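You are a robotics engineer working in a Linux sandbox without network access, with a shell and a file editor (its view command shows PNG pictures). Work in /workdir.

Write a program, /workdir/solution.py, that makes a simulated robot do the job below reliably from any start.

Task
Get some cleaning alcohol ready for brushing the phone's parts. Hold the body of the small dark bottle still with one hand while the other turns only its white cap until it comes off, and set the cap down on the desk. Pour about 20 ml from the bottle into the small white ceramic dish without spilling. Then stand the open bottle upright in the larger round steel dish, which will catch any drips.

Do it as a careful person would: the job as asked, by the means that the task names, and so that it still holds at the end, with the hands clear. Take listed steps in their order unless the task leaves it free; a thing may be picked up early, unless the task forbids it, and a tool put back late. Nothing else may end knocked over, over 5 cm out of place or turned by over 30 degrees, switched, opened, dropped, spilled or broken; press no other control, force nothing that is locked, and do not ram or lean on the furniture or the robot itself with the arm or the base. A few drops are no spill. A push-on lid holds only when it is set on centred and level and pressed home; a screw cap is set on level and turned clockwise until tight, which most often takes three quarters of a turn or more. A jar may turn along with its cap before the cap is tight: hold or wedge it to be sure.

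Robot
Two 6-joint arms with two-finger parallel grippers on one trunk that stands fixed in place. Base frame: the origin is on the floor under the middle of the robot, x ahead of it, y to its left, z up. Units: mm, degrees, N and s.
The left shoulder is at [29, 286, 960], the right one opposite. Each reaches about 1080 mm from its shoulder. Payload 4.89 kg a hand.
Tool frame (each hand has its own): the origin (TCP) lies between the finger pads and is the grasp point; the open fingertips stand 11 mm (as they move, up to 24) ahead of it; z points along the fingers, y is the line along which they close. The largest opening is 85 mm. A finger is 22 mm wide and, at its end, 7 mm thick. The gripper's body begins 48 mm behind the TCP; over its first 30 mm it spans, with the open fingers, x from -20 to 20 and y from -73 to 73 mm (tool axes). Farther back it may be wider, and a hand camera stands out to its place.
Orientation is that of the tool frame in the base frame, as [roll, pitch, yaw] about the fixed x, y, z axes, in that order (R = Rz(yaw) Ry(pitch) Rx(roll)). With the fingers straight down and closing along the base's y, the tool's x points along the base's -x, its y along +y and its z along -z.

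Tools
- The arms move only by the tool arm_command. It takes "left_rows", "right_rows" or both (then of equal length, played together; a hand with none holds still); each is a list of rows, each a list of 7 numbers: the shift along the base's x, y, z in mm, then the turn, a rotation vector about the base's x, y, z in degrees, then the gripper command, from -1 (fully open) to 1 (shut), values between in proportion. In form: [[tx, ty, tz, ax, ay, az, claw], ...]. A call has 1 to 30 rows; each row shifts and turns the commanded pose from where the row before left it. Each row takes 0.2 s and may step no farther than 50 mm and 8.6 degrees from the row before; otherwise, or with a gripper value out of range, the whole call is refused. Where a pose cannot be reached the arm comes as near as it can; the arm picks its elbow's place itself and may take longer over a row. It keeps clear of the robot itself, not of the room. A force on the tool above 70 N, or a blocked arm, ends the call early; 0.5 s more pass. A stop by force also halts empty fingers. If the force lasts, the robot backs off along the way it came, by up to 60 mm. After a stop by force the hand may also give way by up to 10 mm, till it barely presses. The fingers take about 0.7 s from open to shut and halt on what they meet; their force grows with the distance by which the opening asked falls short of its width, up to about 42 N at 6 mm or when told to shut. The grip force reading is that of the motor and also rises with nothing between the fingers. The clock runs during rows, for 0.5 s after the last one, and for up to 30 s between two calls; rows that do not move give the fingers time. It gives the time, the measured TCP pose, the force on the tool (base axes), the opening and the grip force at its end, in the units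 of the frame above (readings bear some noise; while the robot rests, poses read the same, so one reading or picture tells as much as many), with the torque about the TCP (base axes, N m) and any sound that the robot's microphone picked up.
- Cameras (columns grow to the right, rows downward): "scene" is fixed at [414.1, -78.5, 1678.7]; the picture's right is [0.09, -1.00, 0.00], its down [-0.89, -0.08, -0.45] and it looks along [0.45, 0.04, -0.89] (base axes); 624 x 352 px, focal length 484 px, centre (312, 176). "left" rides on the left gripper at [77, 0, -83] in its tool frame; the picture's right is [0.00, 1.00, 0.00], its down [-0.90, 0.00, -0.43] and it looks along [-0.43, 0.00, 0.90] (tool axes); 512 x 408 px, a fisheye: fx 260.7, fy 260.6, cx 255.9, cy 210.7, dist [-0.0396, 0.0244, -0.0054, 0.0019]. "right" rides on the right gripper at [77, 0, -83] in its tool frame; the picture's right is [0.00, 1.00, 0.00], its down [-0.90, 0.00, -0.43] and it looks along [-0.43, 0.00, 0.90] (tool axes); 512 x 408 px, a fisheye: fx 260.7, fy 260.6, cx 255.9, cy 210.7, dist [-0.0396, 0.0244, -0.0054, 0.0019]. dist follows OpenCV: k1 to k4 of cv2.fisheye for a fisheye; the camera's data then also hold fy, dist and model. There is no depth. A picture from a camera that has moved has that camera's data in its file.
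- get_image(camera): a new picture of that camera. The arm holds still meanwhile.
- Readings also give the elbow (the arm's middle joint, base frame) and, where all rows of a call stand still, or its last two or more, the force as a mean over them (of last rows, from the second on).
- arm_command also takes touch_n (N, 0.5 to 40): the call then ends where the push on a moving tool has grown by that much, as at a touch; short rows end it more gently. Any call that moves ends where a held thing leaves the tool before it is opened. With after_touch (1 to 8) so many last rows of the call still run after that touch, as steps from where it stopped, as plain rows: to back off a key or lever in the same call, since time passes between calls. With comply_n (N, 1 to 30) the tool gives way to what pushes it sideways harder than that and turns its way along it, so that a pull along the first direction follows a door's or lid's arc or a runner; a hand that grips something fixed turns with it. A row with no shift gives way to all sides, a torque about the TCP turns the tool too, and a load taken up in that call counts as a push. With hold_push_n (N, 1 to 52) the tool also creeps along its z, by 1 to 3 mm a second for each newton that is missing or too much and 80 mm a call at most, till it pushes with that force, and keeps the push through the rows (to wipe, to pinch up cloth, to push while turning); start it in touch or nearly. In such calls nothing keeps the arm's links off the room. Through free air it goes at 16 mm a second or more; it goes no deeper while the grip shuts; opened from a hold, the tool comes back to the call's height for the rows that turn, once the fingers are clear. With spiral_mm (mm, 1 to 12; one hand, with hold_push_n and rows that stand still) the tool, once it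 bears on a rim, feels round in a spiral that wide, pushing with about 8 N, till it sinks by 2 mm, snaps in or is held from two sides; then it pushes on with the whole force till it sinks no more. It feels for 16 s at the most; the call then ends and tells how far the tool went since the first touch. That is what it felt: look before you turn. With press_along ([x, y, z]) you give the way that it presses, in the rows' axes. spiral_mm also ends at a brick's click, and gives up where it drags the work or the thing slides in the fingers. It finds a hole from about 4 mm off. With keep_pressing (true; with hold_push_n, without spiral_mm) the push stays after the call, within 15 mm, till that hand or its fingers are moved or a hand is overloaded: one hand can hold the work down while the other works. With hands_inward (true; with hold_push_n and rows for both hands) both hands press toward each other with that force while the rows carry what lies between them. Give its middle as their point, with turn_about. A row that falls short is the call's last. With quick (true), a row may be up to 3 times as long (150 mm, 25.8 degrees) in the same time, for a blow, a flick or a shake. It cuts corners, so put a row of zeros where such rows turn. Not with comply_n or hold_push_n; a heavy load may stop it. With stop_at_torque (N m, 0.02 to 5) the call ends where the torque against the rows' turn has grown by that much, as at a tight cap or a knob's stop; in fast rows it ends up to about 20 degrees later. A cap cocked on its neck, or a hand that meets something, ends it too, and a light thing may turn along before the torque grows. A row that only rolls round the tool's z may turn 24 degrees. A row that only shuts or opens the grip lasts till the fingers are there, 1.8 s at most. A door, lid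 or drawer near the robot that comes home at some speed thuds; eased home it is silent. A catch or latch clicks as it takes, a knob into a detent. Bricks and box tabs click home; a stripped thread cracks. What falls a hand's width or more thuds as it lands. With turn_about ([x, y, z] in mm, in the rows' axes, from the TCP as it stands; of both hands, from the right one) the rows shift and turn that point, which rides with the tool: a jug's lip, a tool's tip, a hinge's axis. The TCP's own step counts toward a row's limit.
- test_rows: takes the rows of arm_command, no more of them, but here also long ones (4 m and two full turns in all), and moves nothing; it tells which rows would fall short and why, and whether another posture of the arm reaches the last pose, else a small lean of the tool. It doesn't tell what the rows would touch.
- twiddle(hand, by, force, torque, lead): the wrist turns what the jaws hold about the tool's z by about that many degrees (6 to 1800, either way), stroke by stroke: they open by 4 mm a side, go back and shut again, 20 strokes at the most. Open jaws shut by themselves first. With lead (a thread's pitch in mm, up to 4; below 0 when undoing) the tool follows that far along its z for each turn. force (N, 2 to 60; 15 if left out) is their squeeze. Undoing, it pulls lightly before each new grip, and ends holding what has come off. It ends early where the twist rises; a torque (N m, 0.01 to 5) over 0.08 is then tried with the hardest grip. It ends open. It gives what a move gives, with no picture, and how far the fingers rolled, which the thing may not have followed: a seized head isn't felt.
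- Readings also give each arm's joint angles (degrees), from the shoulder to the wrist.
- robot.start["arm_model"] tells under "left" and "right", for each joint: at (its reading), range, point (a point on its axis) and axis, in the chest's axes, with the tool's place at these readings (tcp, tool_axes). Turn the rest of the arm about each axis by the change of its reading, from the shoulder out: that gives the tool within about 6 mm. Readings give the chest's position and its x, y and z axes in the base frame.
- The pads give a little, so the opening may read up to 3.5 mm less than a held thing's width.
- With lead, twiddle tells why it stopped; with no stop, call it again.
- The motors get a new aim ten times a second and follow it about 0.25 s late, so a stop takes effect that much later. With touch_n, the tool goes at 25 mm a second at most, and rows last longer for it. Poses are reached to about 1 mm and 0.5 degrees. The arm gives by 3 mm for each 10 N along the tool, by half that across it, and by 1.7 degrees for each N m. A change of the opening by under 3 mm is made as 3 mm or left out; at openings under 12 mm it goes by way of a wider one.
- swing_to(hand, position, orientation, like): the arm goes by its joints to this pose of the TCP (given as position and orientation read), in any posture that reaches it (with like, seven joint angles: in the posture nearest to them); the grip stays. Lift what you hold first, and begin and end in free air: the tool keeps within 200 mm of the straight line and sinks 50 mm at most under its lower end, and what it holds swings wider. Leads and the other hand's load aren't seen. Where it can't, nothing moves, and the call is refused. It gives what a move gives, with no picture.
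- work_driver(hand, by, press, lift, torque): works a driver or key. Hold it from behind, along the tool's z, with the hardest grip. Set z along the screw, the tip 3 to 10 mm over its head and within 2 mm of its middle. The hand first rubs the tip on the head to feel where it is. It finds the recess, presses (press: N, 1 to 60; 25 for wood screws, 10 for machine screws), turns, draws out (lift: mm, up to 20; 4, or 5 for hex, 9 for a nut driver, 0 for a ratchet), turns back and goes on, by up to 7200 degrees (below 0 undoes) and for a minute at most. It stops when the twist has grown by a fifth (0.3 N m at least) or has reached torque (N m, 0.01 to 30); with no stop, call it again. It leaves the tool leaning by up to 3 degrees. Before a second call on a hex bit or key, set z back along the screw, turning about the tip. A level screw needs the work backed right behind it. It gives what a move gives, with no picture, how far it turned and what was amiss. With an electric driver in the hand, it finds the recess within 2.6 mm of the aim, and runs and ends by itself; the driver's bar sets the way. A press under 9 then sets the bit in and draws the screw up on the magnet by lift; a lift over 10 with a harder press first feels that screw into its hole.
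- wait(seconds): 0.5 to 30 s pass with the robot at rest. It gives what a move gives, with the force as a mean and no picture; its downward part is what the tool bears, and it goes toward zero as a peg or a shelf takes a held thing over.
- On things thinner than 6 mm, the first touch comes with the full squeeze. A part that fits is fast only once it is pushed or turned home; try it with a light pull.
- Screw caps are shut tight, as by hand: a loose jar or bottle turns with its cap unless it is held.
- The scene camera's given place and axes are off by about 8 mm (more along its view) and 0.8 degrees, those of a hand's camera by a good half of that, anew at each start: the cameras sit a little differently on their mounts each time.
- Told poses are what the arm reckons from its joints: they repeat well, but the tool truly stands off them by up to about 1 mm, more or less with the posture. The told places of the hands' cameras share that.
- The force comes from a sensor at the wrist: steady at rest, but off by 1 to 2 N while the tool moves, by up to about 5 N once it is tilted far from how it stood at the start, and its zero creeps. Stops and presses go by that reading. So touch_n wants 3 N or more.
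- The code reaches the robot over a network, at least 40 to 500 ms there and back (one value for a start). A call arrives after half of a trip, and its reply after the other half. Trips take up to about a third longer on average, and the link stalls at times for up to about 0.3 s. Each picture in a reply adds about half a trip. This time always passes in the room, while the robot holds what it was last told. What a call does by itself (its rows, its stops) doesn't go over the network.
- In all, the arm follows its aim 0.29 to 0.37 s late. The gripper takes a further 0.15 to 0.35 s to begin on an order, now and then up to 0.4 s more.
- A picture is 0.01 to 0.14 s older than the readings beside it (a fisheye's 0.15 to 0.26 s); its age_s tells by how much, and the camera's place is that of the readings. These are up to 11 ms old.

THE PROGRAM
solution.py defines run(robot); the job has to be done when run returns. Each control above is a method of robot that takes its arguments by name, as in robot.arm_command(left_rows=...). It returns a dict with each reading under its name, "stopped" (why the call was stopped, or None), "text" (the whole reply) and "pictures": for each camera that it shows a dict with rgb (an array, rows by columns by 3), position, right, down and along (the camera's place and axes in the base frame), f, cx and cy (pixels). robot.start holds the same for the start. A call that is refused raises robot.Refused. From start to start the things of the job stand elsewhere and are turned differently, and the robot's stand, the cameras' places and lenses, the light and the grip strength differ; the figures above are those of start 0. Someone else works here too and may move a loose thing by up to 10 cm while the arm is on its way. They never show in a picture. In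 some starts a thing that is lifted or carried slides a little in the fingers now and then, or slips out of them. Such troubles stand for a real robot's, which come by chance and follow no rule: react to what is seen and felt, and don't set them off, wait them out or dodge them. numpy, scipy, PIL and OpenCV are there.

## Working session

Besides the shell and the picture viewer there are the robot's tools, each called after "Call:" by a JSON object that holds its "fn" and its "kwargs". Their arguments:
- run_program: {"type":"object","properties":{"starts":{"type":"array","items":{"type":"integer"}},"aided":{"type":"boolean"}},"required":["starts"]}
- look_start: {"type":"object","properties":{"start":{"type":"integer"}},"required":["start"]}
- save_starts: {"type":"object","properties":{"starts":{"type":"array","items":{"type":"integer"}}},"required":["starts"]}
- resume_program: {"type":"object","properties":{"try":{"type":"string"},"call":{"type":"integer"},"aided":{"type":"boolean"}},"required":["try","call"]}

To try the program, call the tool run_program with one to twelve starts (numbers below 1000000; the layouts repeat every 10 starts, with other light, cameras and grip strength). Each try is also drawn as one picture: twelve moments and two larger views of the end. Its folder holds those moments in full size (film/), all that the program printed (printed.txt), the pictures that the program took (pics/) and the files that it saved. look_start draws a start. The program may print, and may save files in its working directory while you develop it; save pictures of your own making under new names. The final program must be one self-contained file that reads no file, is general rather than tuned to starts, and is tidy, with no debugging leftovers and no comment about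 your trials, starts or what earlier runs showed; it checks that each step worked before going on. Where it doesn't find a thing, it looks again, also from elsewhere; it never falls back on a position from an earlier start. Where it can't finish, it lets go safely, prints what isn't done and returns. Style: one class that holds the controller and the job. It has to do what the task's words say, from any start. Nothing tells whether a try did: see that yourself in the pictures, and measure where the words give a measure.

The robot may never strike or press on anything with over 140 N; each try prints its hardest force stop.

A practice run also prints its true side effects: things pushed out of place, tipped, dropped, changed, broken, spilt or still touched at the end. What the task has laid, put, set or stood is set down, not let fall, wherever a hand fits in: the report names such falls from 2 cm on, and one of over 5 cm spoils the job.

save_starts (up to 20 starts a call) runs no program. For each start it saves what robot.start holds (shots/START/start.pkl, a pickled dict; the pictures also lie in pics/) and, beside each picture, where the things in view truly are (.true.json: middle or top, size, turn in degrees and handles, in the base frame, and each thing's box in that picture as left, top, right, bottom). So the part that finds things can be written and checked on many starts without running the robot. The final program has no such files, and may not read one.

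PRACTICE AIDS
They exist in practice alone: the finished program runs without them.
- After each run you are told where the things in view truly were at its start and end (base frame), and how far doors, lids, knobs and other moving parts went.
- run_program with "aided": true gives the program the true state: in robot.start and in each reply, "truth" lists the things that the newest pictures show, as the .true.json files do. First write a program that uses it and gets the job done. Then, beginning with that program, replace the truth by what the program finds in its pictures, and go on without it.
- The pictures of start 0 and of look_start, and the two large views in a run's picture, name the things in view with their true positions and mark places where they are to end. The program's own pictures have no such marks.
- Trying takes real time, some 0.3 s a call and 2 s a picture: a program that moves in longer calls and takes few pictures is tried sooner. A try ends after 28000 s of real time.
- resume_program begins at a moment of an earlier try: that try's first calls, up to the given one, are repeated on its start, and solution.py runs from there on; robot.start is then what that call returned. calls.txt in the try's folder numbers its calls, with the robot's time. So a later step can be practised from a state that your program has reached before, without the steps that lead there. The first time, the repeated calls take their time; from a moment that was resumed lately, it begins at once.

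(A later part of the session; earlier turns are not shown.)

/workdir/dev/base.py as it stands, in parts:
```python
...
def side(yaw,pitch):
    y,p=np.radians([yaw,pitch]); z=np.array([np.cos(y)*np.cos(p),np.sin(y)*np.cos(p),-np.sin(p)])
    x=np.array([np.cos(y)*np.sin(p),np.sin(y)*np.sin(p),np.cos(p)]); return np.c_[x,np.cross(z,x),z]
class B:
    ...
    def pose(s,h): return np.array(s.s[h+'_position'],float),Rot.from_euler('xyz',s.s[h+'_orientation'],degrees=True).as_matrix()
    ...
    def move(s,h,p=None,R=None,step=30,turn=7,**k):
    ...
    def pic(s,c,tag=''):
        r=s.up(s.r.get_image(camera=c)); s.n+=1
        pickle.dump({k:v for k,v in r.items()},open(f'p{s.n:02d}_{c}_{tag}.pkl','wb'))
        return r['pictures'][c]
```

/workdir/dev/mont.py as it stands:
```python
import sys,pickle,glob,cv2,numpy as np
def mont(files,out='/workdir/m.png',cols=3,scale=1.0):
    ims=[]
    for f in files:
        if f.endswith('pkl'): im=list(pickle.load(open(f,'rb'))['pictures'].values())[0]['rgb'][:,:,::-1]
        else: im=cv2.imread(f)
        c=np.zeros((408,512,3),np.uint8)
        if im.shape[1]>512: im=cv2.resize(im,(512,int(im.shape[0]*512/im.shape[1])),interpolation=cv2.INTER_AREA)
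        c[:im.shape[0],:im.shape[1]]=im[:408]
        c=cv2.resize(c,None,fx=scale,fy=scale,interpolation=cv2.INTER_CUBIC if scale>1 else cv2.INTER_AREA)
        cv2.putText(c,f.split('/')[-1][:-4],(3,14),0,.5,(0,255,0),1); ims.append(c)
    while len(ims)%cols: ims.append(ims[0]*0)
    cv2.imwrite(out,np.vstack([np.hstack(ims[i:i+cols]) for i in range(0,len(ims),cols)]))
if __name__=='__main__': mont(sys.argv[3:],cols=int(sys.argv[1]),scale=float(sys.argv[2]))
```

Call:
{"fn": "resume_program", "kwargs": {"try": "003_start5", "call": 26, "aided": true}}

```text
start 5: the program ran to its end; ended at 243 s after 61 calls; force stops 0; side effects: alcohol bottle is still touched; picture: runs/004_start5/film.png
truly, at the start (base frame, mm): alcohol bottle middle [820.0, 22.0, 806.0], turned -78.0 degrees; small wash dish middle [751.0, -277.0, 765.0], turned 71.0 degrees; steel parts dish middle [776.0, 228.0, 771.0], turned 84.0 degrees; metal spudger middle [931.0, -330.0, 754.0], turned -158.0 degrees; curved tweezers middle [921.0, -380.0, 758.0], turned 138.0 degrees; blue double brush middle [938.0, -303.0, 759.0], turned -63.0 degrees; curved tweezers leg middle [930.0, -379.0, 756.0], turned to -0.0 degrees (shut 0.0, open 6.0); opened phone middle [912.0, -157.0, 753.0], turned -82.0 degrees; bottle cap middle [820.0, 22.0, 857.0], turned -78.0 degrees; precision screwdriver middle [994.0, -243.0, 757.0], turned -144.0 degrees; charger switch middle [925.0, -549.0, 770.0], slid to 0.0 (shut 0.0, open 14.0)
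truly, at the end (base frame, mm): alcohol bottle middle [740.0, -199.0, 896.0], turned -79.0 degrees; small wash dish middle [751.0, -277.0, 765.0], turned 71.0 degrees; steel parts dish middle [776.0, 228.0, 771.0], turned 84.0 degrees; bottle cap middle [760.0, 91.0, 759.0], turned 101.0 degrees; opened phone middle [912.0, -157.0, 753.0], turned -82.0 degrees; black board cover middle [904.0, 80.0, 752.0], turned 159.0 degrees; metal spudger middle [931.0, -330.0, 754.0], turned -158.0 degrees; blue double brush middle [938.0, -303.0, 759.0], turned -63.0 degrees; speaker module middle [921.0, 116.0, 757.0], turned 26.0 degrees; curved tweezers leg middle [930.0, -379.0, 756.0], turned to -0.0 degrees (shut 0.0, open 6.0); curved tweezers middle [921.0, -380.0, 758.0], turned 138.0 degrees; precision screwdriver middle [994.0, -243.0, 757.0], turned -144.0 degrees; old phone battery middle [920.0, 150.0, 753.0], turned -16.0 degrees; tiny black screw middle [976.0, 63.0, 751.0], turned 45.0 degrees; tiny black screw middle [994.0, 54.0, 751.0], turned 80.0 degrees; screwdriver swivel middle [1050.0, -202.0, 758.0], turned to 0.0 degrees (shut 0.0, open 360.0)
truly, parts that move: curved tweezers leg turns from 0 (shut) to 6 (open) degrees: -0 at the start, -0 to -0 on the way, -0 at the end; charger switch slides from 0 (shut) to 14 (open) mm: 0 at the start, 0 to 0 on the way, 0 at the end; long volume key slides from 0 (shut) to 1 (open) mm: -0 at the start, -0 to -0 on the way, -0 at the end; phone power key slides from 0 (shut) to 1 (open) mm: -0 at the start, -0 to -0 on the way, -0 at the end; screwdriver swivel turns from 0 (shut) to 360 (open) degrees: 0 at the start, 0 to 0 on the way, 0 at the end
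 wash dish', 'centre': [751.0, -277.0, 765.0], 'size': [80.0, 78.0, 29.0], 'yaw': 71.0, 'tilt': 0, 'foot_top_z': [750.0, 779.0]}
th78 t 174.9 right [693.6, -244.1, 810.5] [-126.3, -6.1, -21.9] F [-0.8, 0.2, -1.3] T [0.19, -0.22, -0.13] o 33.6 43.7 q [-14.1, 50.0, 0.0, 80.1, -33.7, -37.8, 12.7] None
    {'name': 'alcohol bottle', 'centre': [691.0, -242.0, 809.0], 'size': [35.0, 35.0, 113.0], 'yaw': -110.0, 'tilt': 78, 'foot_top_z': [773.0, 845.0]}
    {'name': 'bottle cap', 'centre': [760.0, 91.0, 759.0], 'size': [24.0, 24.0, 18.0], 'yaw': 101.0, 'tilt': 0, 'foot_top_z': [750.0, 768.0]}
    {'name': 'small wash dish', 'centre': [751.0, -277.0, 765.0], 'size': [80.0, 78.0, 29.0], 'yaw': 71.0, 'tilt': 0, 'foot_top_z': [750.0, 779.0]}
th80 t 180.9 right [693.5, -244.2, 808.2] [-126.3, -4.5, -21.9] F [-0.4, 0.5, -1.6] T [0.19, -0.18, -0.09] o 33.6 43.1 q [-14.2, 50.9, 0.0, 79.0, -35.5, -37.6, 12.7] None
    {'name': 'alcohol bottle', 'centre': [691.0, -242.0, 807.0], 'size': [35.0, 35.0, 113.0], 'yaw': -111.0, 'tilt': 80, 'foot_top_z': [773.0, 841.0]}
    {'name': 'bottle cap', 'centre': [760.0, 91.0, 759.0], 'size': [24.0, 24.0, 18.0], 'yaw': 101.0, 'tilt': 0, 'foot_top_z': [750.0, 768.0]}
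    {'name': 'small wash dish', 'centre': [751.0, -277.0, 765.0], 'size': [80.0, 78.0, 29.0], 'yaw': 71.0, 'tilt': 0, 'foot_top_z': [750.0, 779.0]}
th82 t 187.0 right [694.0, -243.7, 806.0] [-125.5, -2.1, -22.0] F [-0.6, 0.6, -1.4] T [0.16, -0.2, -0.1] o 33.6 44.4 q [-14.4, 52.3, 0.0, 77.7, -37.6, -36.5, 12.8] None
    {'name': 'alcohol bottle', 'centre': [692.0, -241.0, 805.0], 'size': [35.0, 35.0, 113.0], 'yaw': -113.0, 'tilt': 82, 'foot_top_z': [773.0, 837.0]}
    {'name': 'bottle cap', 'centre': [760.0, 91.0, 759.0], 'size': [24.0, 24.0, 18.0], 'yaw': 101.0, 'tilt': 0, 'foot_top_z': [750.0, 768.0]}
    {'name': 'small wash dish', 'centre': [751.0, -277.0, 765.0], 'size': [80.0, 78.0, 29.0], 'yaw': 71.0, 'tilt': 0, 'foot_top_z': [750.0, 779.0]}
W c 220.4 [-1.42, 0.17, 0.72] [0.12, 0.0, -0.11]
W d 241.2 [-1.45, 0.15, 0.72] [0.1, 0.04, -0.09]
    {'name': 'alcohol bottle', 'centre': [740.0, -199.0, 896.0], 'size': [35.0, 35.0, 113.0], 'yaw': -79.0, 'tilt': 0, 'foot_top_z': [839.0, 952.0]}
    {'name': 'bottle cap', 'centre': [760.0, 91.0, 759.0], 'size': [24.0, 24.0, 18.0], 'yaw': 101.0, 'tilt': 0, 'foot_top_z': [750.0, 768.0]}
    {'name': 'small wash dish', 'centre': [751.0, -277.0, 765.0], 'size': [80.0, 78.0, 29.0], 'yaw': 71.0, 'tilt': 0, 'foot_top_z': [750.0, 779.0]}
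```

```bash
cd /workdir/runs/004_start5; grep -v "^ " printed.txt | cut -c1-220; ls *.pkl; python3 /workdir/dev/mont.py 4 0.9 p01* p03* p04* p05* p06* p07* p08* p13* p14* p15* p16* p19* p20* p21* p22* p24* 
```

```text
STOP stopped in row 7 (left hand): the force on the tool changed by as much as was asked; the commanded pose now lies on the row's line, as far along as the tool got
L t 82.5 left [759.6, 90.1, 773.5] [180.0, 0.0, 150.2] F [-0.2, -0.6, 1.6] T [0.1, -0.03, 0.03] o 23.2 43.3 q [15.3, 51.2, 0.0, 71.3, 122.6, 90.0, -14.5] stopped in row 7 (left hand): the force on the tool changed by as 
L t 92.0 left [699.5, -10.0, 900.0] [179.7, 45.0, 99.7] F [-0.1, -0.8, 0.4] T [0.17, 0.0, -0.01] o 84.8 0.1 q [11.6, 37.9, 0.0, 93.4, 151.6, 48.9, -60.9] None
W a 115.8 [-1.11, 0.15, 0.29] [0.21, -0.06, -0.11]
W b 136.6 [-1.13, 0.17, 0.33] [0.2, -0.06, -0.14]
dir [ 0.9 -0.5  0. ]
th30 t 139.1 right [711.5, -253.6, 845.6] [-136.5, -53.6, -16.4] F [-1.2, -0.1, -0.4] T [0.17, -0.14, -0.09] o 33.6 44.2 q [-10.9, 33.5, 0.0, 102.4, 12.3, -51.1, 4.3] None
th50 t 141.3 right [699.9, -247.9, 834.9] [-131.2, -33.8, -20.1] F [-0.4, -0.2, -0.6] T [0.16, -0.14, -0.03] o 33.6 43.8 q [-12.0, 38.0, 0.0, 94.1, -7.3, -46.1, 9.4] None
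th60 t 142.8 right [696.3, -245.1, 825.8] [-129.0, -24.1, -21.4] F [-0.4, 0.1, -0.8] T [0.15, -0.14, -0.06] o 33.6 44.0 q [-12.7, 41.6, 0.0, 89.8, -15.8, -43.2, 11.6] None
th66 t 149.7 right [695.0, -245.3, 821.9] [-128.3, -18.2, -21.4] F [-0.3, 0.0, -1.4] T [0.2, -0.19, -0.07] o 33.6 43.7 q [-13.2, 44.1, 0.0, 86.5, -22.1, -41.5, 11.8] None
th70 t 156.3 right [694.7, -244.6, 817.8] [-127.3, -13.8, -21.7] F [-0.7, -0.1, -1.4] T [0.22, -0.21, -0.08] o 33.6 43.8 q [-13.6, 46.2, 0.0, 84.2, -26.1, -39.9, 12.4] None
th73 t 162.4 right [693.9, -243.5, 814.9] [-127.2, -11.2, -21.8] F [-0.2, 0.2, -1.2] T [0.17, -0.15, -0.08] o 33.6 43.5 q [-13.6, 47.4, 0.0, 82.8, -28.7, -39.5, 12.7] None
th76 t 168.8 right [694.2, -244.2, 812.1] [-126.7, -8.3, -21.5] F [-0.9, -0.3, -1.4] T [0.23, -0.22, -0.09] o 33.6 44.0 q [-14.0, 49.2, 0.0, 80.8, -32.2, -38.4, 12.0] None
th78 t 174.9 right [693.6, -244.1, 810.5] [-126.3, -6.1, -21.9] F [-0.8, 0.2, -1.3] T [0.19, -0.22, -0.13] o 33.6 43.7 q [-14.1, 50.0, 0.0, 80.1, -33.7, -37.8, 12.7] None
th80 t 180.9 right [693.5, -244.2, 808.2] [-126.3, -4.5, -21.9] F [-0.4, 0.5, -1.6] T [0.19, -0.18, -0.09] o 33.6 43.1 q [-14.2, 50.9, 0.0, 79.0, -35.5, -37.6, 12.7] None
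th82 t 187.0 right [694.0, -243.7, 806.0] [-125.5, -2.1, -22.0] F [-0.6, 0.6, -1.4] T [0.16, -0.2, -0.1] o 33.6 44.4 q [-14.4, 52.3, 0.0, 77.7, -37.6, -36.5, 12.8] None
W c 220.4 [-1.42, 0.17, 0.72] [0.12, 0.0, -0.11]
W d 241.2 [-1.45, 0.15, 0.72] [0.1, 0.04, -0.09]
p01_right_open.pkl
p02_right_open2.pkl
p03_left_cap.pkl
p04_left_side.pkl
p05_left_side2.pkl
p06_right_up.pkl
p07_right_60a.pkl
p08_left_60.pkl
p09_right_66a.pkl
p10_left_66.pkl
p11_right_70a.pkl
p12_left_70.pkl
p13_right_73a.pkl
p14_left_73.pkl
p15_right_76a.pkl
p16_left_76.pkl
p17_right_78a.pkl
p18_left_78.pkl
p19_right_80a.pkl
p20_left_80.pkl
p21_right_82a.pkl
p22_left_82.pkl
p23_left_side3.pkl
p24_right_up.pkl
p25_scene_.pkl
```

View /workdir/m.png

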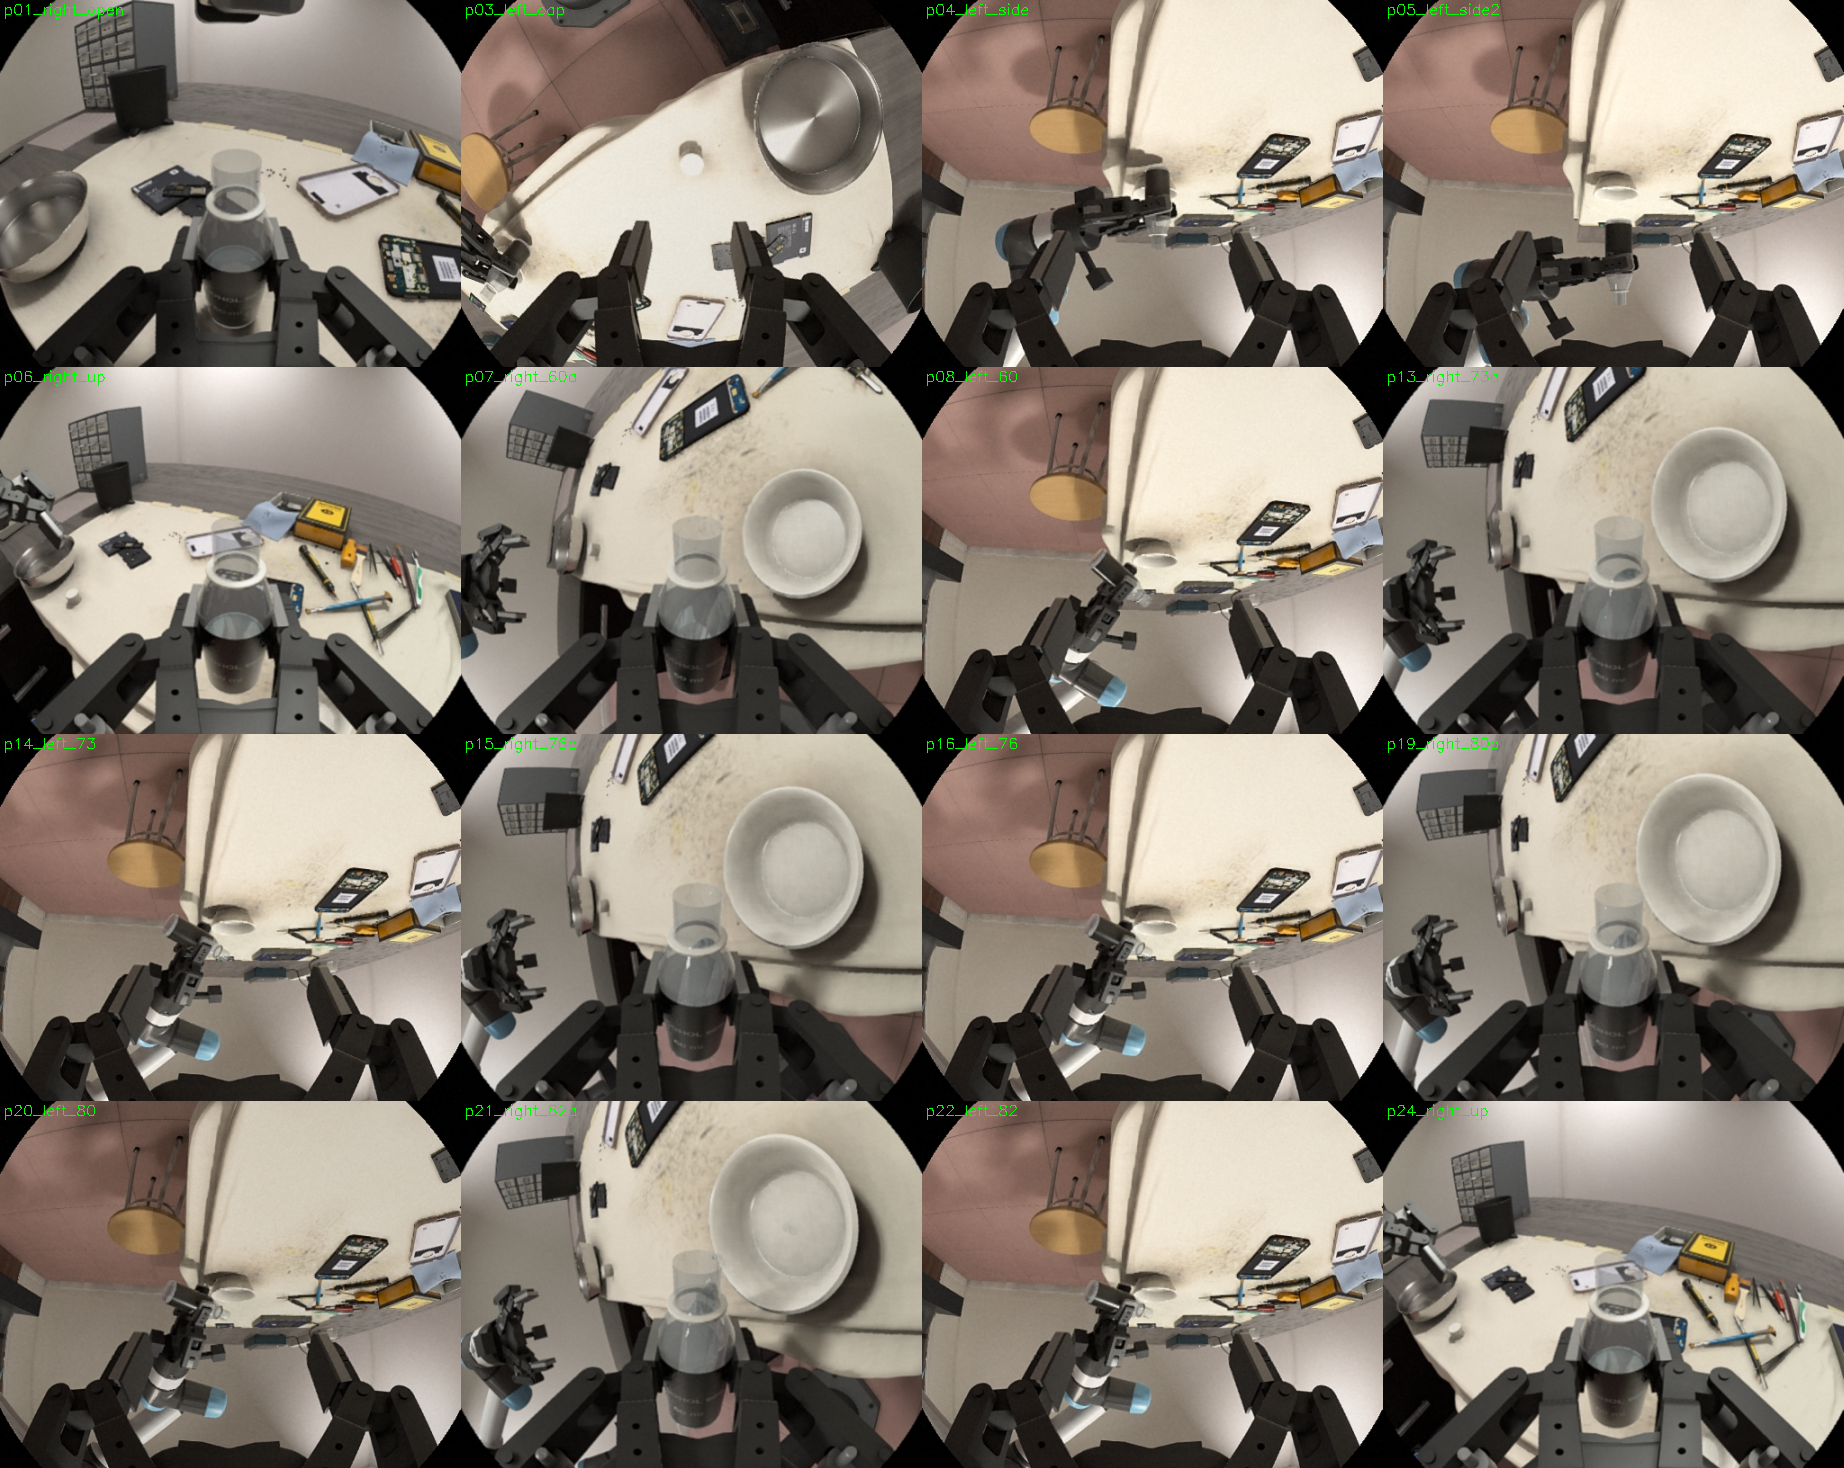

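```bash
cd /workdir/runs/004_start5; cat > /workdir/dev/crop.py <<'E'
import sys,pickle,cv2,numpy as np
def load(f):
    if f.endswith('pkl'): return list(pickle.load(open(f,'rb'))['pictures'].values())[0]['rgb'][:,:,::-1]
    return cv2.imread(f)
cols=int(sys.argv[1]); sc=float(sys.argv[2]); x0,y0,x1,y1=map(int,sys.argv[3].split(',')); g=float(sys.argv[4])
ims=[]
for f in sys.argv[5:]:
    c=cv2.resize(load(f)[y0:y1,x0:x1],None,fx=sc,fy=sc,interpolation=cv2.INTER_CUBIC)
    c=(255*(c/255.)**g).astype(np.uint8)
    cv2.putText(c,f.split('/')[-1][:-4],(3,14),0,.5,(0,255,0),1); ims.append(c)
while len(ims)%cols: ims.append(ims[0]*0)
cv2.imwrite('/workdir/m.png',np.vstack([np.hstack(ims[i:i+cols]) for i in range(0,len(ims),cols)]))
E
python3 /workdir/dev/crop.py 5 3.2 205,145,320,380 0.7 ../002_start5/p04* p02* p06* p24* p07* p11* p15* p17* p19* p21*
```

```text
(no output)
```

View /workdir/m.png

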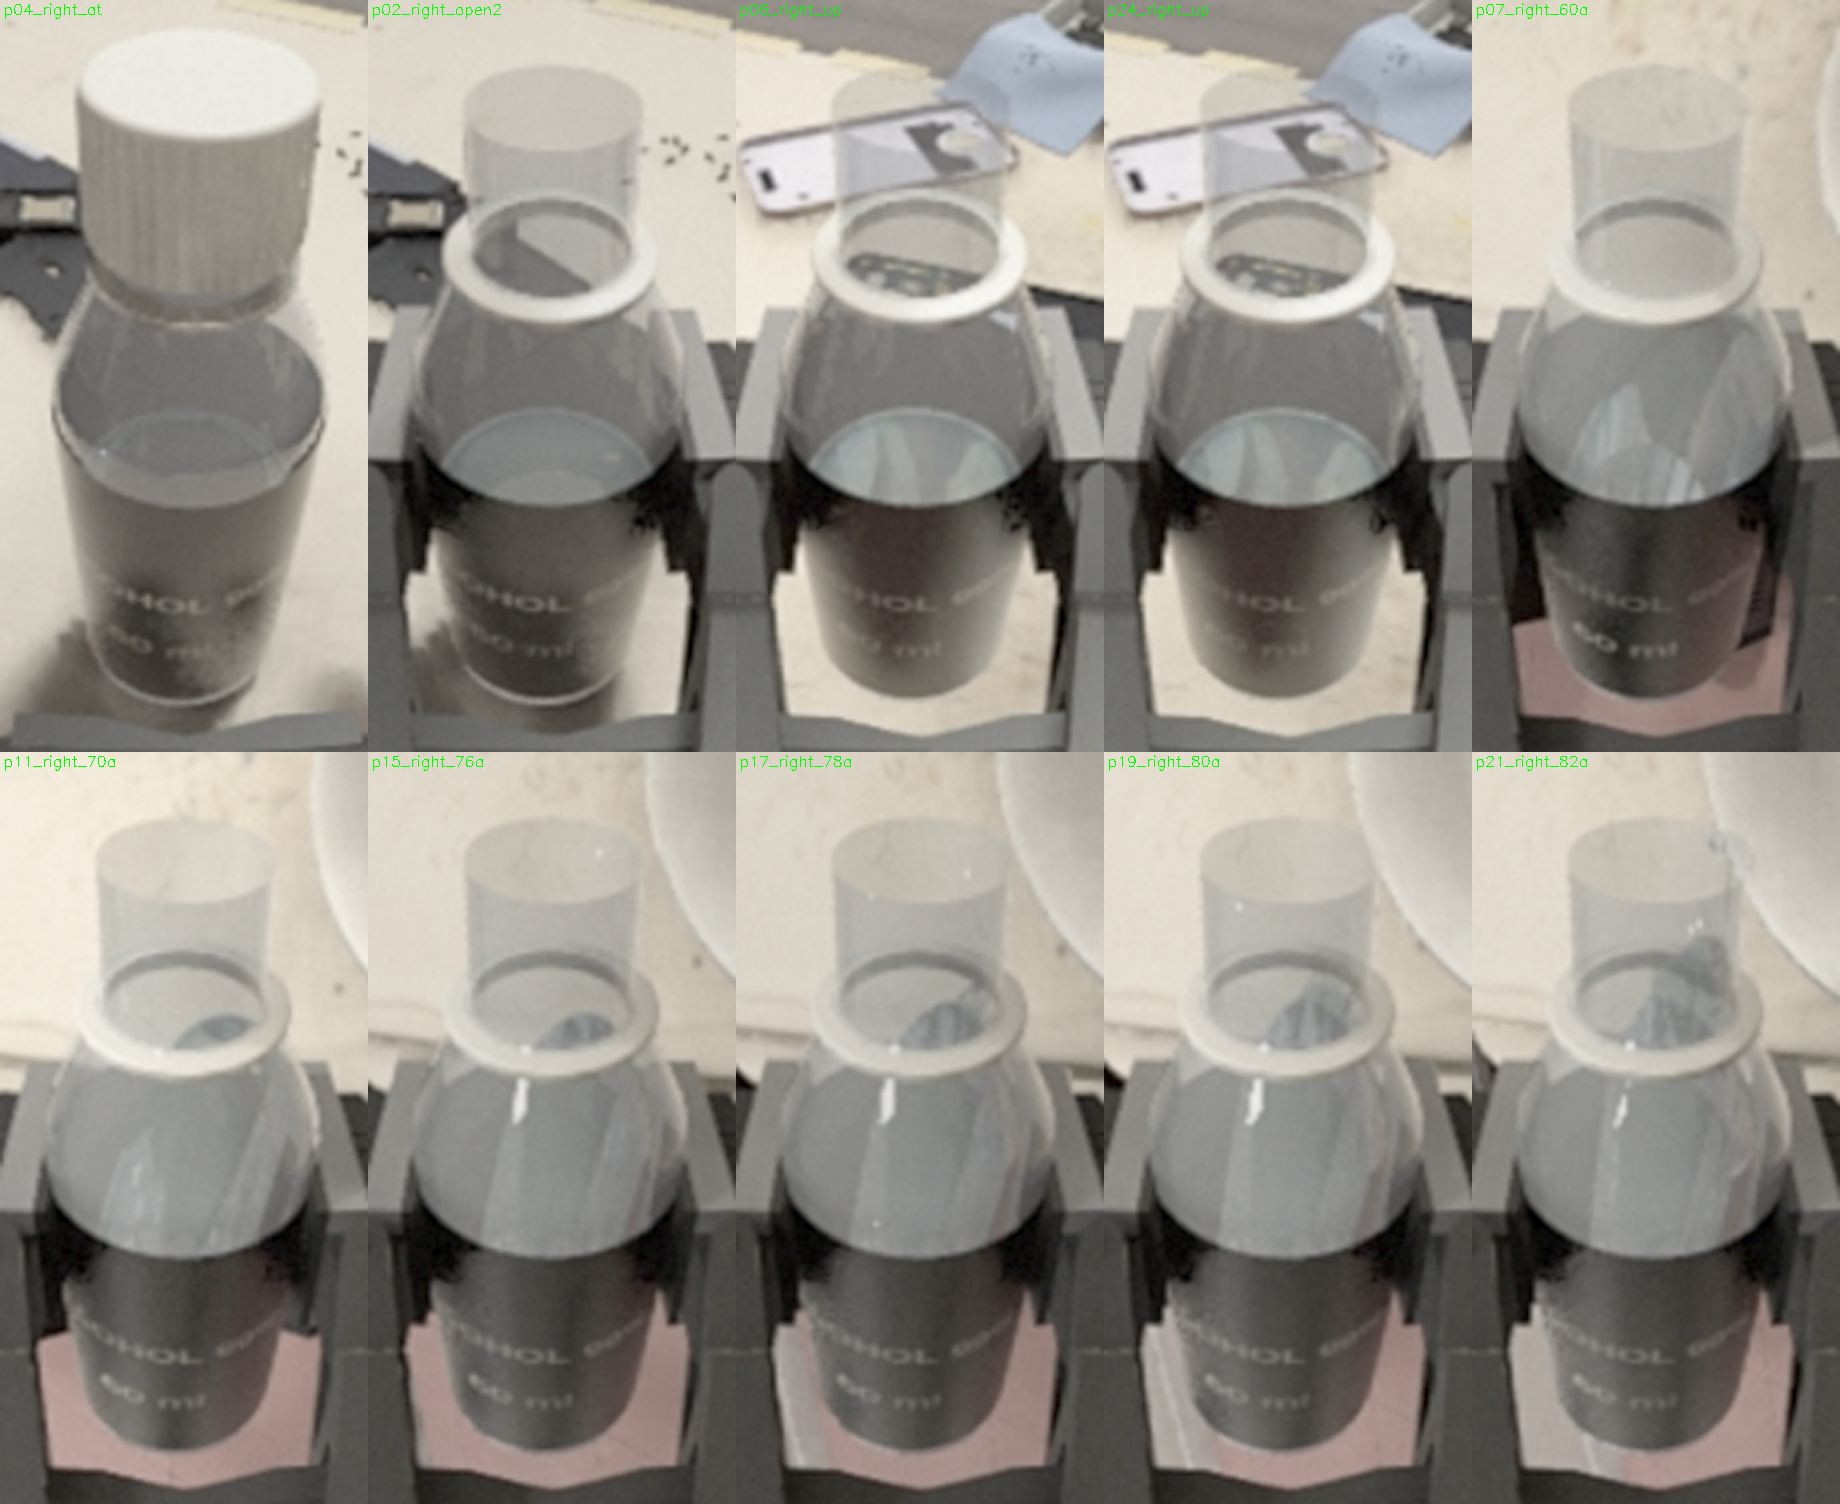

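```bash
cd /workdir/dev; sed -n '68,90p' ../runs/004_start5/calls.txt | tr '\n' ';'; cat > e4.py <<'E'
def run(robot):
    b=B(robot); b.claw['right']=1; b.claw['left']=-1
    R0=Rot.from_euler('xyz',[179.8, -80.1, 25.1],degrees=True).as_matrix()
    D=np.array([751,-277,779.]); Lh=865-811.6
    hd=np.radians(25+35); k=np.array([np.cos(hd),np.sin(hd),0])
    d=np.cross(k,[0,0,1])
    def at(th):
        Q=Rot.from_rotvec(k*np.radians(th)).as_matrix()
        lip=D-d*12+[0,0,max(22,15+113*np.cos(np.radians(th))-5)]
        return lip-Q@(np.array([0,0,Lh])+d*9),Q@R0
    for th in (82,84,86,88,90,92,94,97):
        p,R=at(th); b.move('right',p,R,step=15,turn=1); 
        for w in (0,2,6):
            if w: robot.wait(seconds=w)
            b.pic('right',f'{th}_{w}')
        print(th,b.s['time'],np.degrees(np.arccos((b.pose('right')[1]@R0.T)[2,2])),b.truth['alcohol bottle']['tilt'])
    for th in (80,50,30):
        p,R=at(th); b.move('right',p,R,step=15,turn=4)
    b.move('right',[740,-200,900],R0,step=20); b.pic('right','up'); b.pic('scene')
E
cat base.py e4.py > ../solution.py
```

```text
68 175.2 s get_image;69 179.1 s wait;70 179.4 s get_image;71 180.9 s arm_command;72 181.2 s get_image;73 185.1 s wait;74 185.3 s get_image;75 187.0 s arm_command;76 187.3 s get_image;77 191.2 s wait;78 191.5 s get_image;79 193.4 s arm_command;80 195.6 s arm_command;81 197.7 s arm_command;82 199.7 s arm_command;83 220.4 s wait;84 241.2 s wait;85 241.5 s get_image;86 241.8 s get_image;87 242.3 s get_image;
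```

Call:
{"fn": "resume_program", "kwargs": {"try": "004_start5", "call": 78, "aided": true}}

```text
start 5: the program ran to its end; ended at 299 s after 54 calls; force stops 0; side effects: alcohol bottle is still touched; picture: runs/005_start5/film.png
truly, at the start (base frame, mm): alcohol bottle middle [820.0, 22.0, 806.0], turned -78.0 degrees; small wash dish middle [751.0, -277.0, 765.0], turned 71.0 degrees; steel parts dish middle [776.0, 228.0, 771.0], turned 84.0 degrees; metal spudger middle [931.0, -330.0, 754.0], turned -158.0 degrees; curved tweezers middle [921.0, -380.0, 758.0], turned 138.0 degrees; blue double brush middle [938.0, -303.0, 759.0], turned -63.0 degrees; curved tweezers leg middle [930.0, -379.0, 756.0], turned to -0.0 degrees (shut 0.0, open 6.0); opened phone middle [912.0, -157.0, 753.0], turned -82.0 degrees; bottle cap middle [820.0, 22.0, 857.0], turned -78.0 degrees; precision screwdriver middle [994.0, -243.0, 757.0], turned -144.0 degrees; charger switch middle [925.0, -549.0, 770.0], slid to 0.0 (shut 0.0, open 14.0)
truly, at the end (base frame, mm): alcohol bottle middle [735.0, -202.0, 894.0], turned -80.0 degrees; small wash dish middle [751.0, -277.0, 765.0], turned 71.0 degrees; steel parts dish middle [776.0, 228.0, 771.0], turned 84.0 degrees; bottle cap middle [760.0, 91.0, 759.0], turned 100.0 degrees; opened phone middle [912.0, -157.0, 753.0], turned -82.0 degrees; black board cover middle [904.0, 80.0, 752.0], turned 159.0 degrees; metal spudger middle [931.0, -330.0, 754.0], turned -158.0 degrees; blue double brush middle [938.0, -303.0, 759.0], turned -63.0 degrees; speaker module middle [921.0, 116.0, 757.0], turned 26.0 degrees; curved tweezers leg middle [930.0, -379.0, 756.0], turned to -0.0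 degrees (shut 0.0, open 6.0); curved tweezers middle [921.0, -380.0, 758.0], turned 138.0 degrees; precision screwdriver middle [994.0, -243.0, 757.0], turned -144.0 degrees; old phone battery middle [920.0, 150.0, 753.0], turned -16.0 degrees; tiny black screw middle [976.0, 63.0, 751.0], turned 45.0 degrees; tiny black screw middle [994.0, 54.0, 751.0], turned 80.0 degrees; screwdriver swivel middle [1050.0, -202.0, 758.0], turned to 0.0 degrees (shut 0.0, open 360.0)
truly, parts that move: curved tweezers leg turns from 0 (shut) to 6 (open) degrees: -0 at the start, -0 to -0 on the way, -0 at the end; charger switch slides from 0 (shut) to 14 (open) mm: 0 at the start, 0 to 0 on the way, 0 at the end; long volume key slides from 0 (shut) to 1 (open) mm: -0 at the start, -0 to -0 on the way, -0 at the end; phone power key slides from 0 (shut) to 1 (open) mm: -0 at the start, -0 to -0 on the way, -0 at the end; screwdriver swivel turns from 0 (shut) to 360 (open) degrees: 0 at the start, 0 to 0 on the way, 0 at the end
82 192.8 81.86582005366833 80
84 205.2 84.32646419262743 83
86 217.4 85.91043840553914 84
88 229.8 88.14481115948959 87
90 242.1 89.91267276228524 88
92 254.4 91.9345244964087 90
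94 266.9 94.09777879352026 93
97 279.3 96.98185106860237 95
```

```bash
cd /workdir/runs/005_start5; cat printed.txt; python3 /workdir/dev/crop.py 4 2 220,30,450,260 1.3 p01* p04* p06* p07* p09* p10* p12* p15* p18* p19* p21* p24*
```

```text
82 192.8 81.86582005366833 80
84 205.2 84.32646419262743 83
86 217.4 85.91043840553914 84
88 229.8 88.14481115948959 87
90 242.1 89.91267276228524 88
92 254.4 91.9345244964087 90
94 266.9 94.09777879352026 93
97 279.3 96.98185106860237 95
```

View /workdir/m.png

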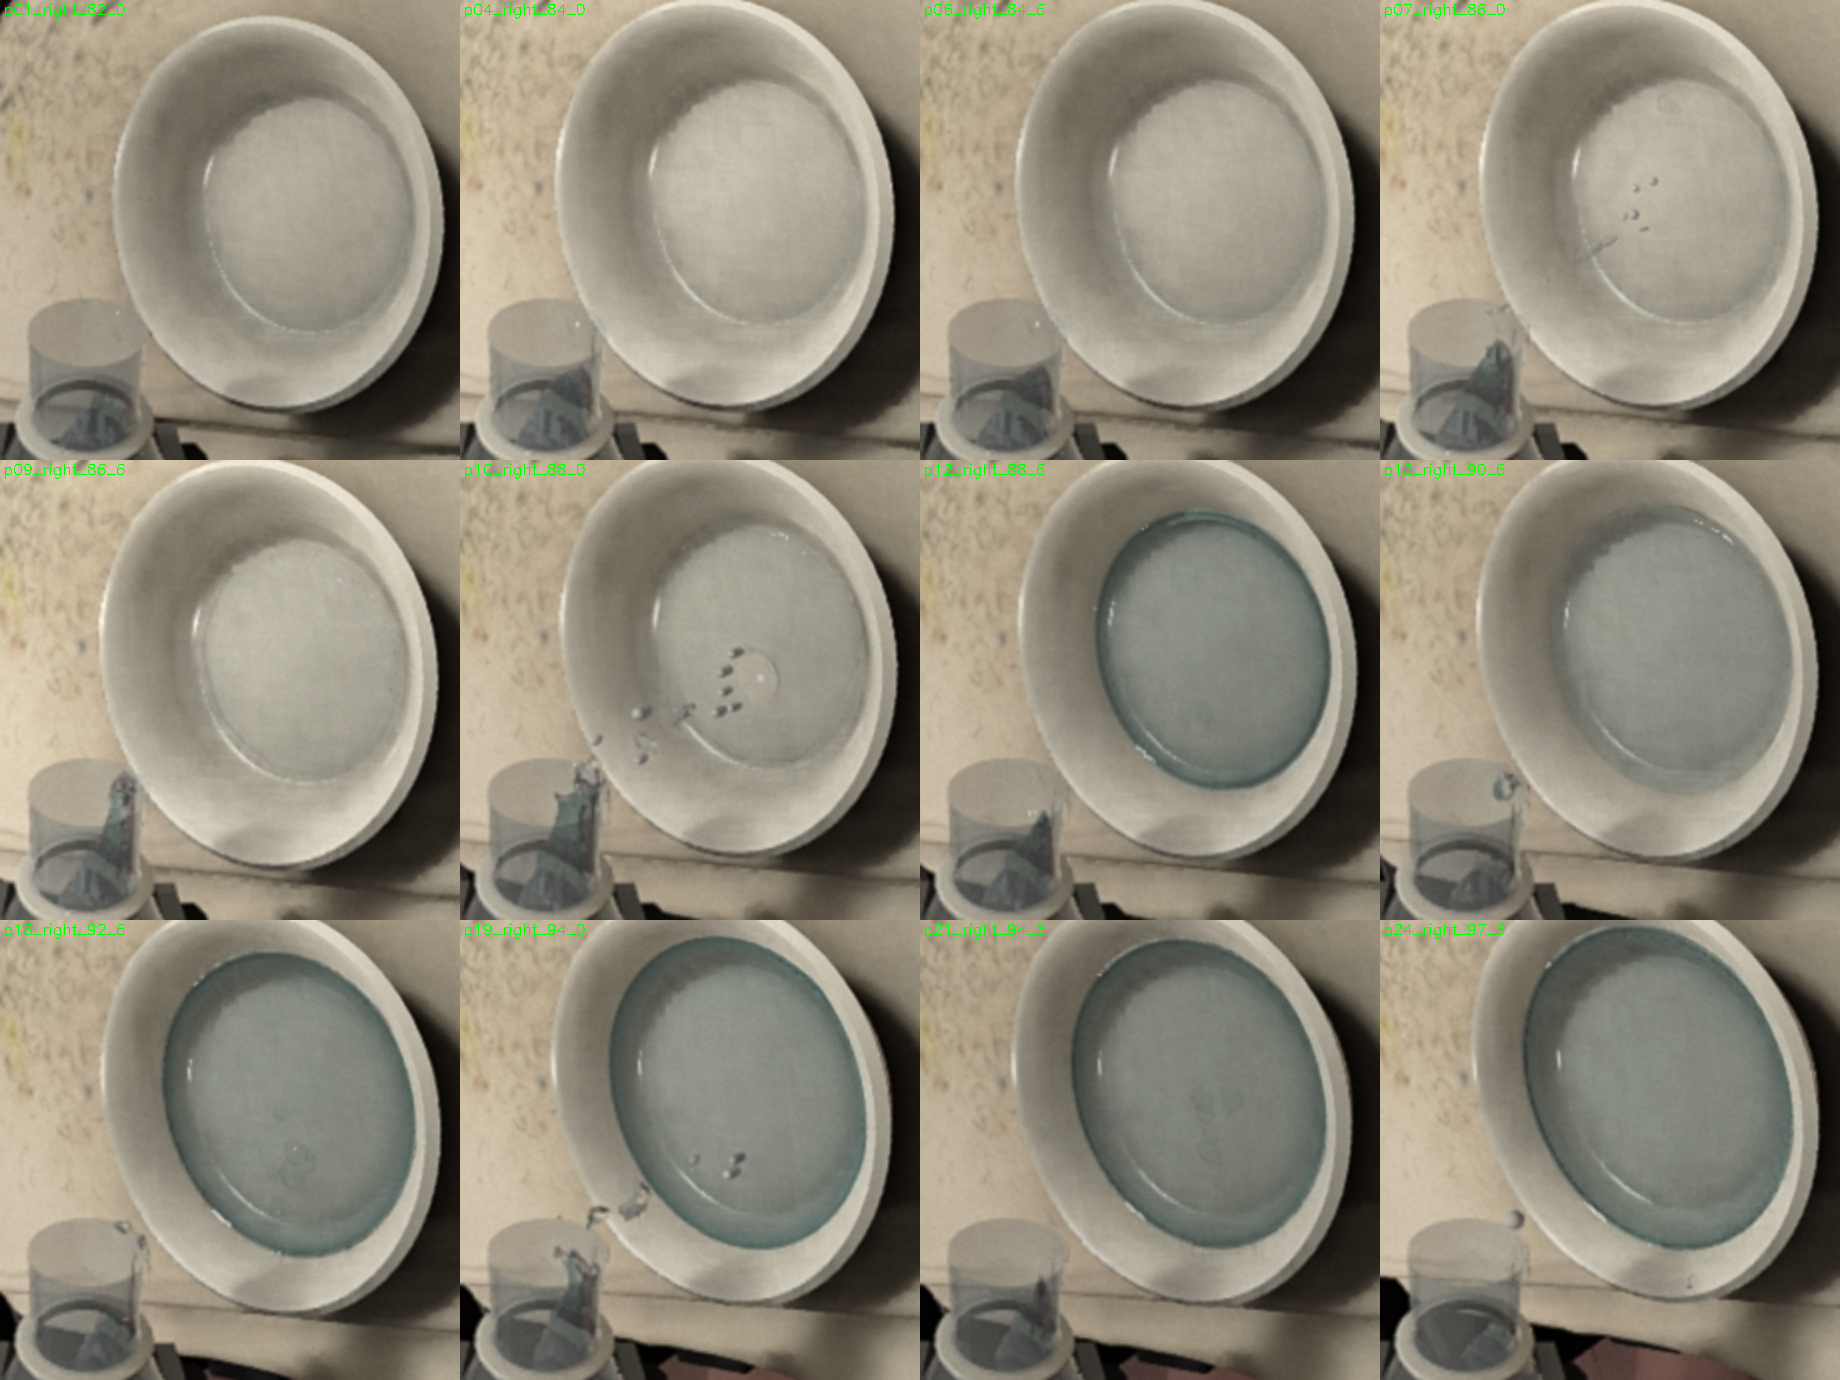

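```bash
cd /workdir
cd dev; cat > cam.py <<'E'
import numpy as np, pickle, cv2
from scipy.spatial.transform import Rotation as Rot
def load(f):
    r=pickle.load(open(f,'rb')); n,p=list(r['pictures'].items())[0]; return r,n,p
def axes(p): return np.array([p['right'],p['down'],p['along']])
def proj_c(p,q):
    if 'dist' not in p: return q[...,:2]/q[...,2:]*p['f']+[p['cx'],p['cy']]
    r=np.hypot(q[...,0],q[...,1]); t=np.arctan2(r,q[...,2]); k=p['dist']; t2=t*t
    d=t*(1+t2*(k[0]+t2*(k[1]+t2*(k[2]+t2*k[3]))))/np.maximum(r,1e-9)
    return np.stack([q[...,0]*d*p['f']+p['cx'],q[...,1]*d*p['fy']+p['cy']],-1)
def proj(p,X): return proj_c(p,(np.asarray(X,float)-p['position'])@axes(p).T)
def ray_c(p,uv):
    uv=np.asarray(uv,float); x=(uv[...,0]-p['cx'])/p['f']; y=(uv[...,1]-p['cy'])/p['fy']; d=np.hypot(x,y); t=d.copy(); k=p['dist']
    for i in range(8): t2=t*t; t=d/(1+t2*(k[0]+t2*(k[1]+t2*(k[2]+t2*k[3]))))
    return np.stack([x/d*np.sin(t),y/d*np.sin(t),np.cos(t)],-1)
def pose(r,h): return np.array(r[h+'_position'],float),Rot.from_euler('xyz',r[h+'_orientation'],degrees=True).as_matrix()
def circ(c,r,n=72):
    a=np.linspace(0,2*np.pi,n,endpoint=False); return np.asarray(c,float)+r*np.c_[np.cos(a),np.sin(a),0*a]
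E
python3 - <<'E'
from cam import *
import glob
np.set_printoptions(precision=3,suppress=True)
for f in sorted(glob.glob('../runs/002_start5/p0[2-8]*')):
    r,n,p=load(f); t,R=pose(r,n); print(n,R.T@(p['position']-t),(axes(p)@R).ravel())
for i in range(3):
    r=pickle.load(open(f'../shots/{i}/start.pkl','rb'))
    for n in('left','right'):
        p=r['pictures'][n]; t,R=pose(r,n); print(n,R.T@(p['position']-t),(axes(p)@R).ravel())
E
python3 crop.py 2 5 100,230,290,370 0.6 ../runs/002_start5/p03* ../runs/002_start5/p06* ../shots/1/pics/000_right.png ../shots/2/pics/000_right.png
```

```text
Traceback (most recent call last):
  File "<stdin>", line 5, in <module>
  File "/workdir/dev/cam.py", line 16, in pose
    def pose(r,h): return np.array(r[h+'_position'],float),Rot.from_euler('xyz',r[h+'_orientation'],degrees=True).as_matrix()
                                   ~^^^^^^^^^^^^^^^
KeyError: 'right_position'
```

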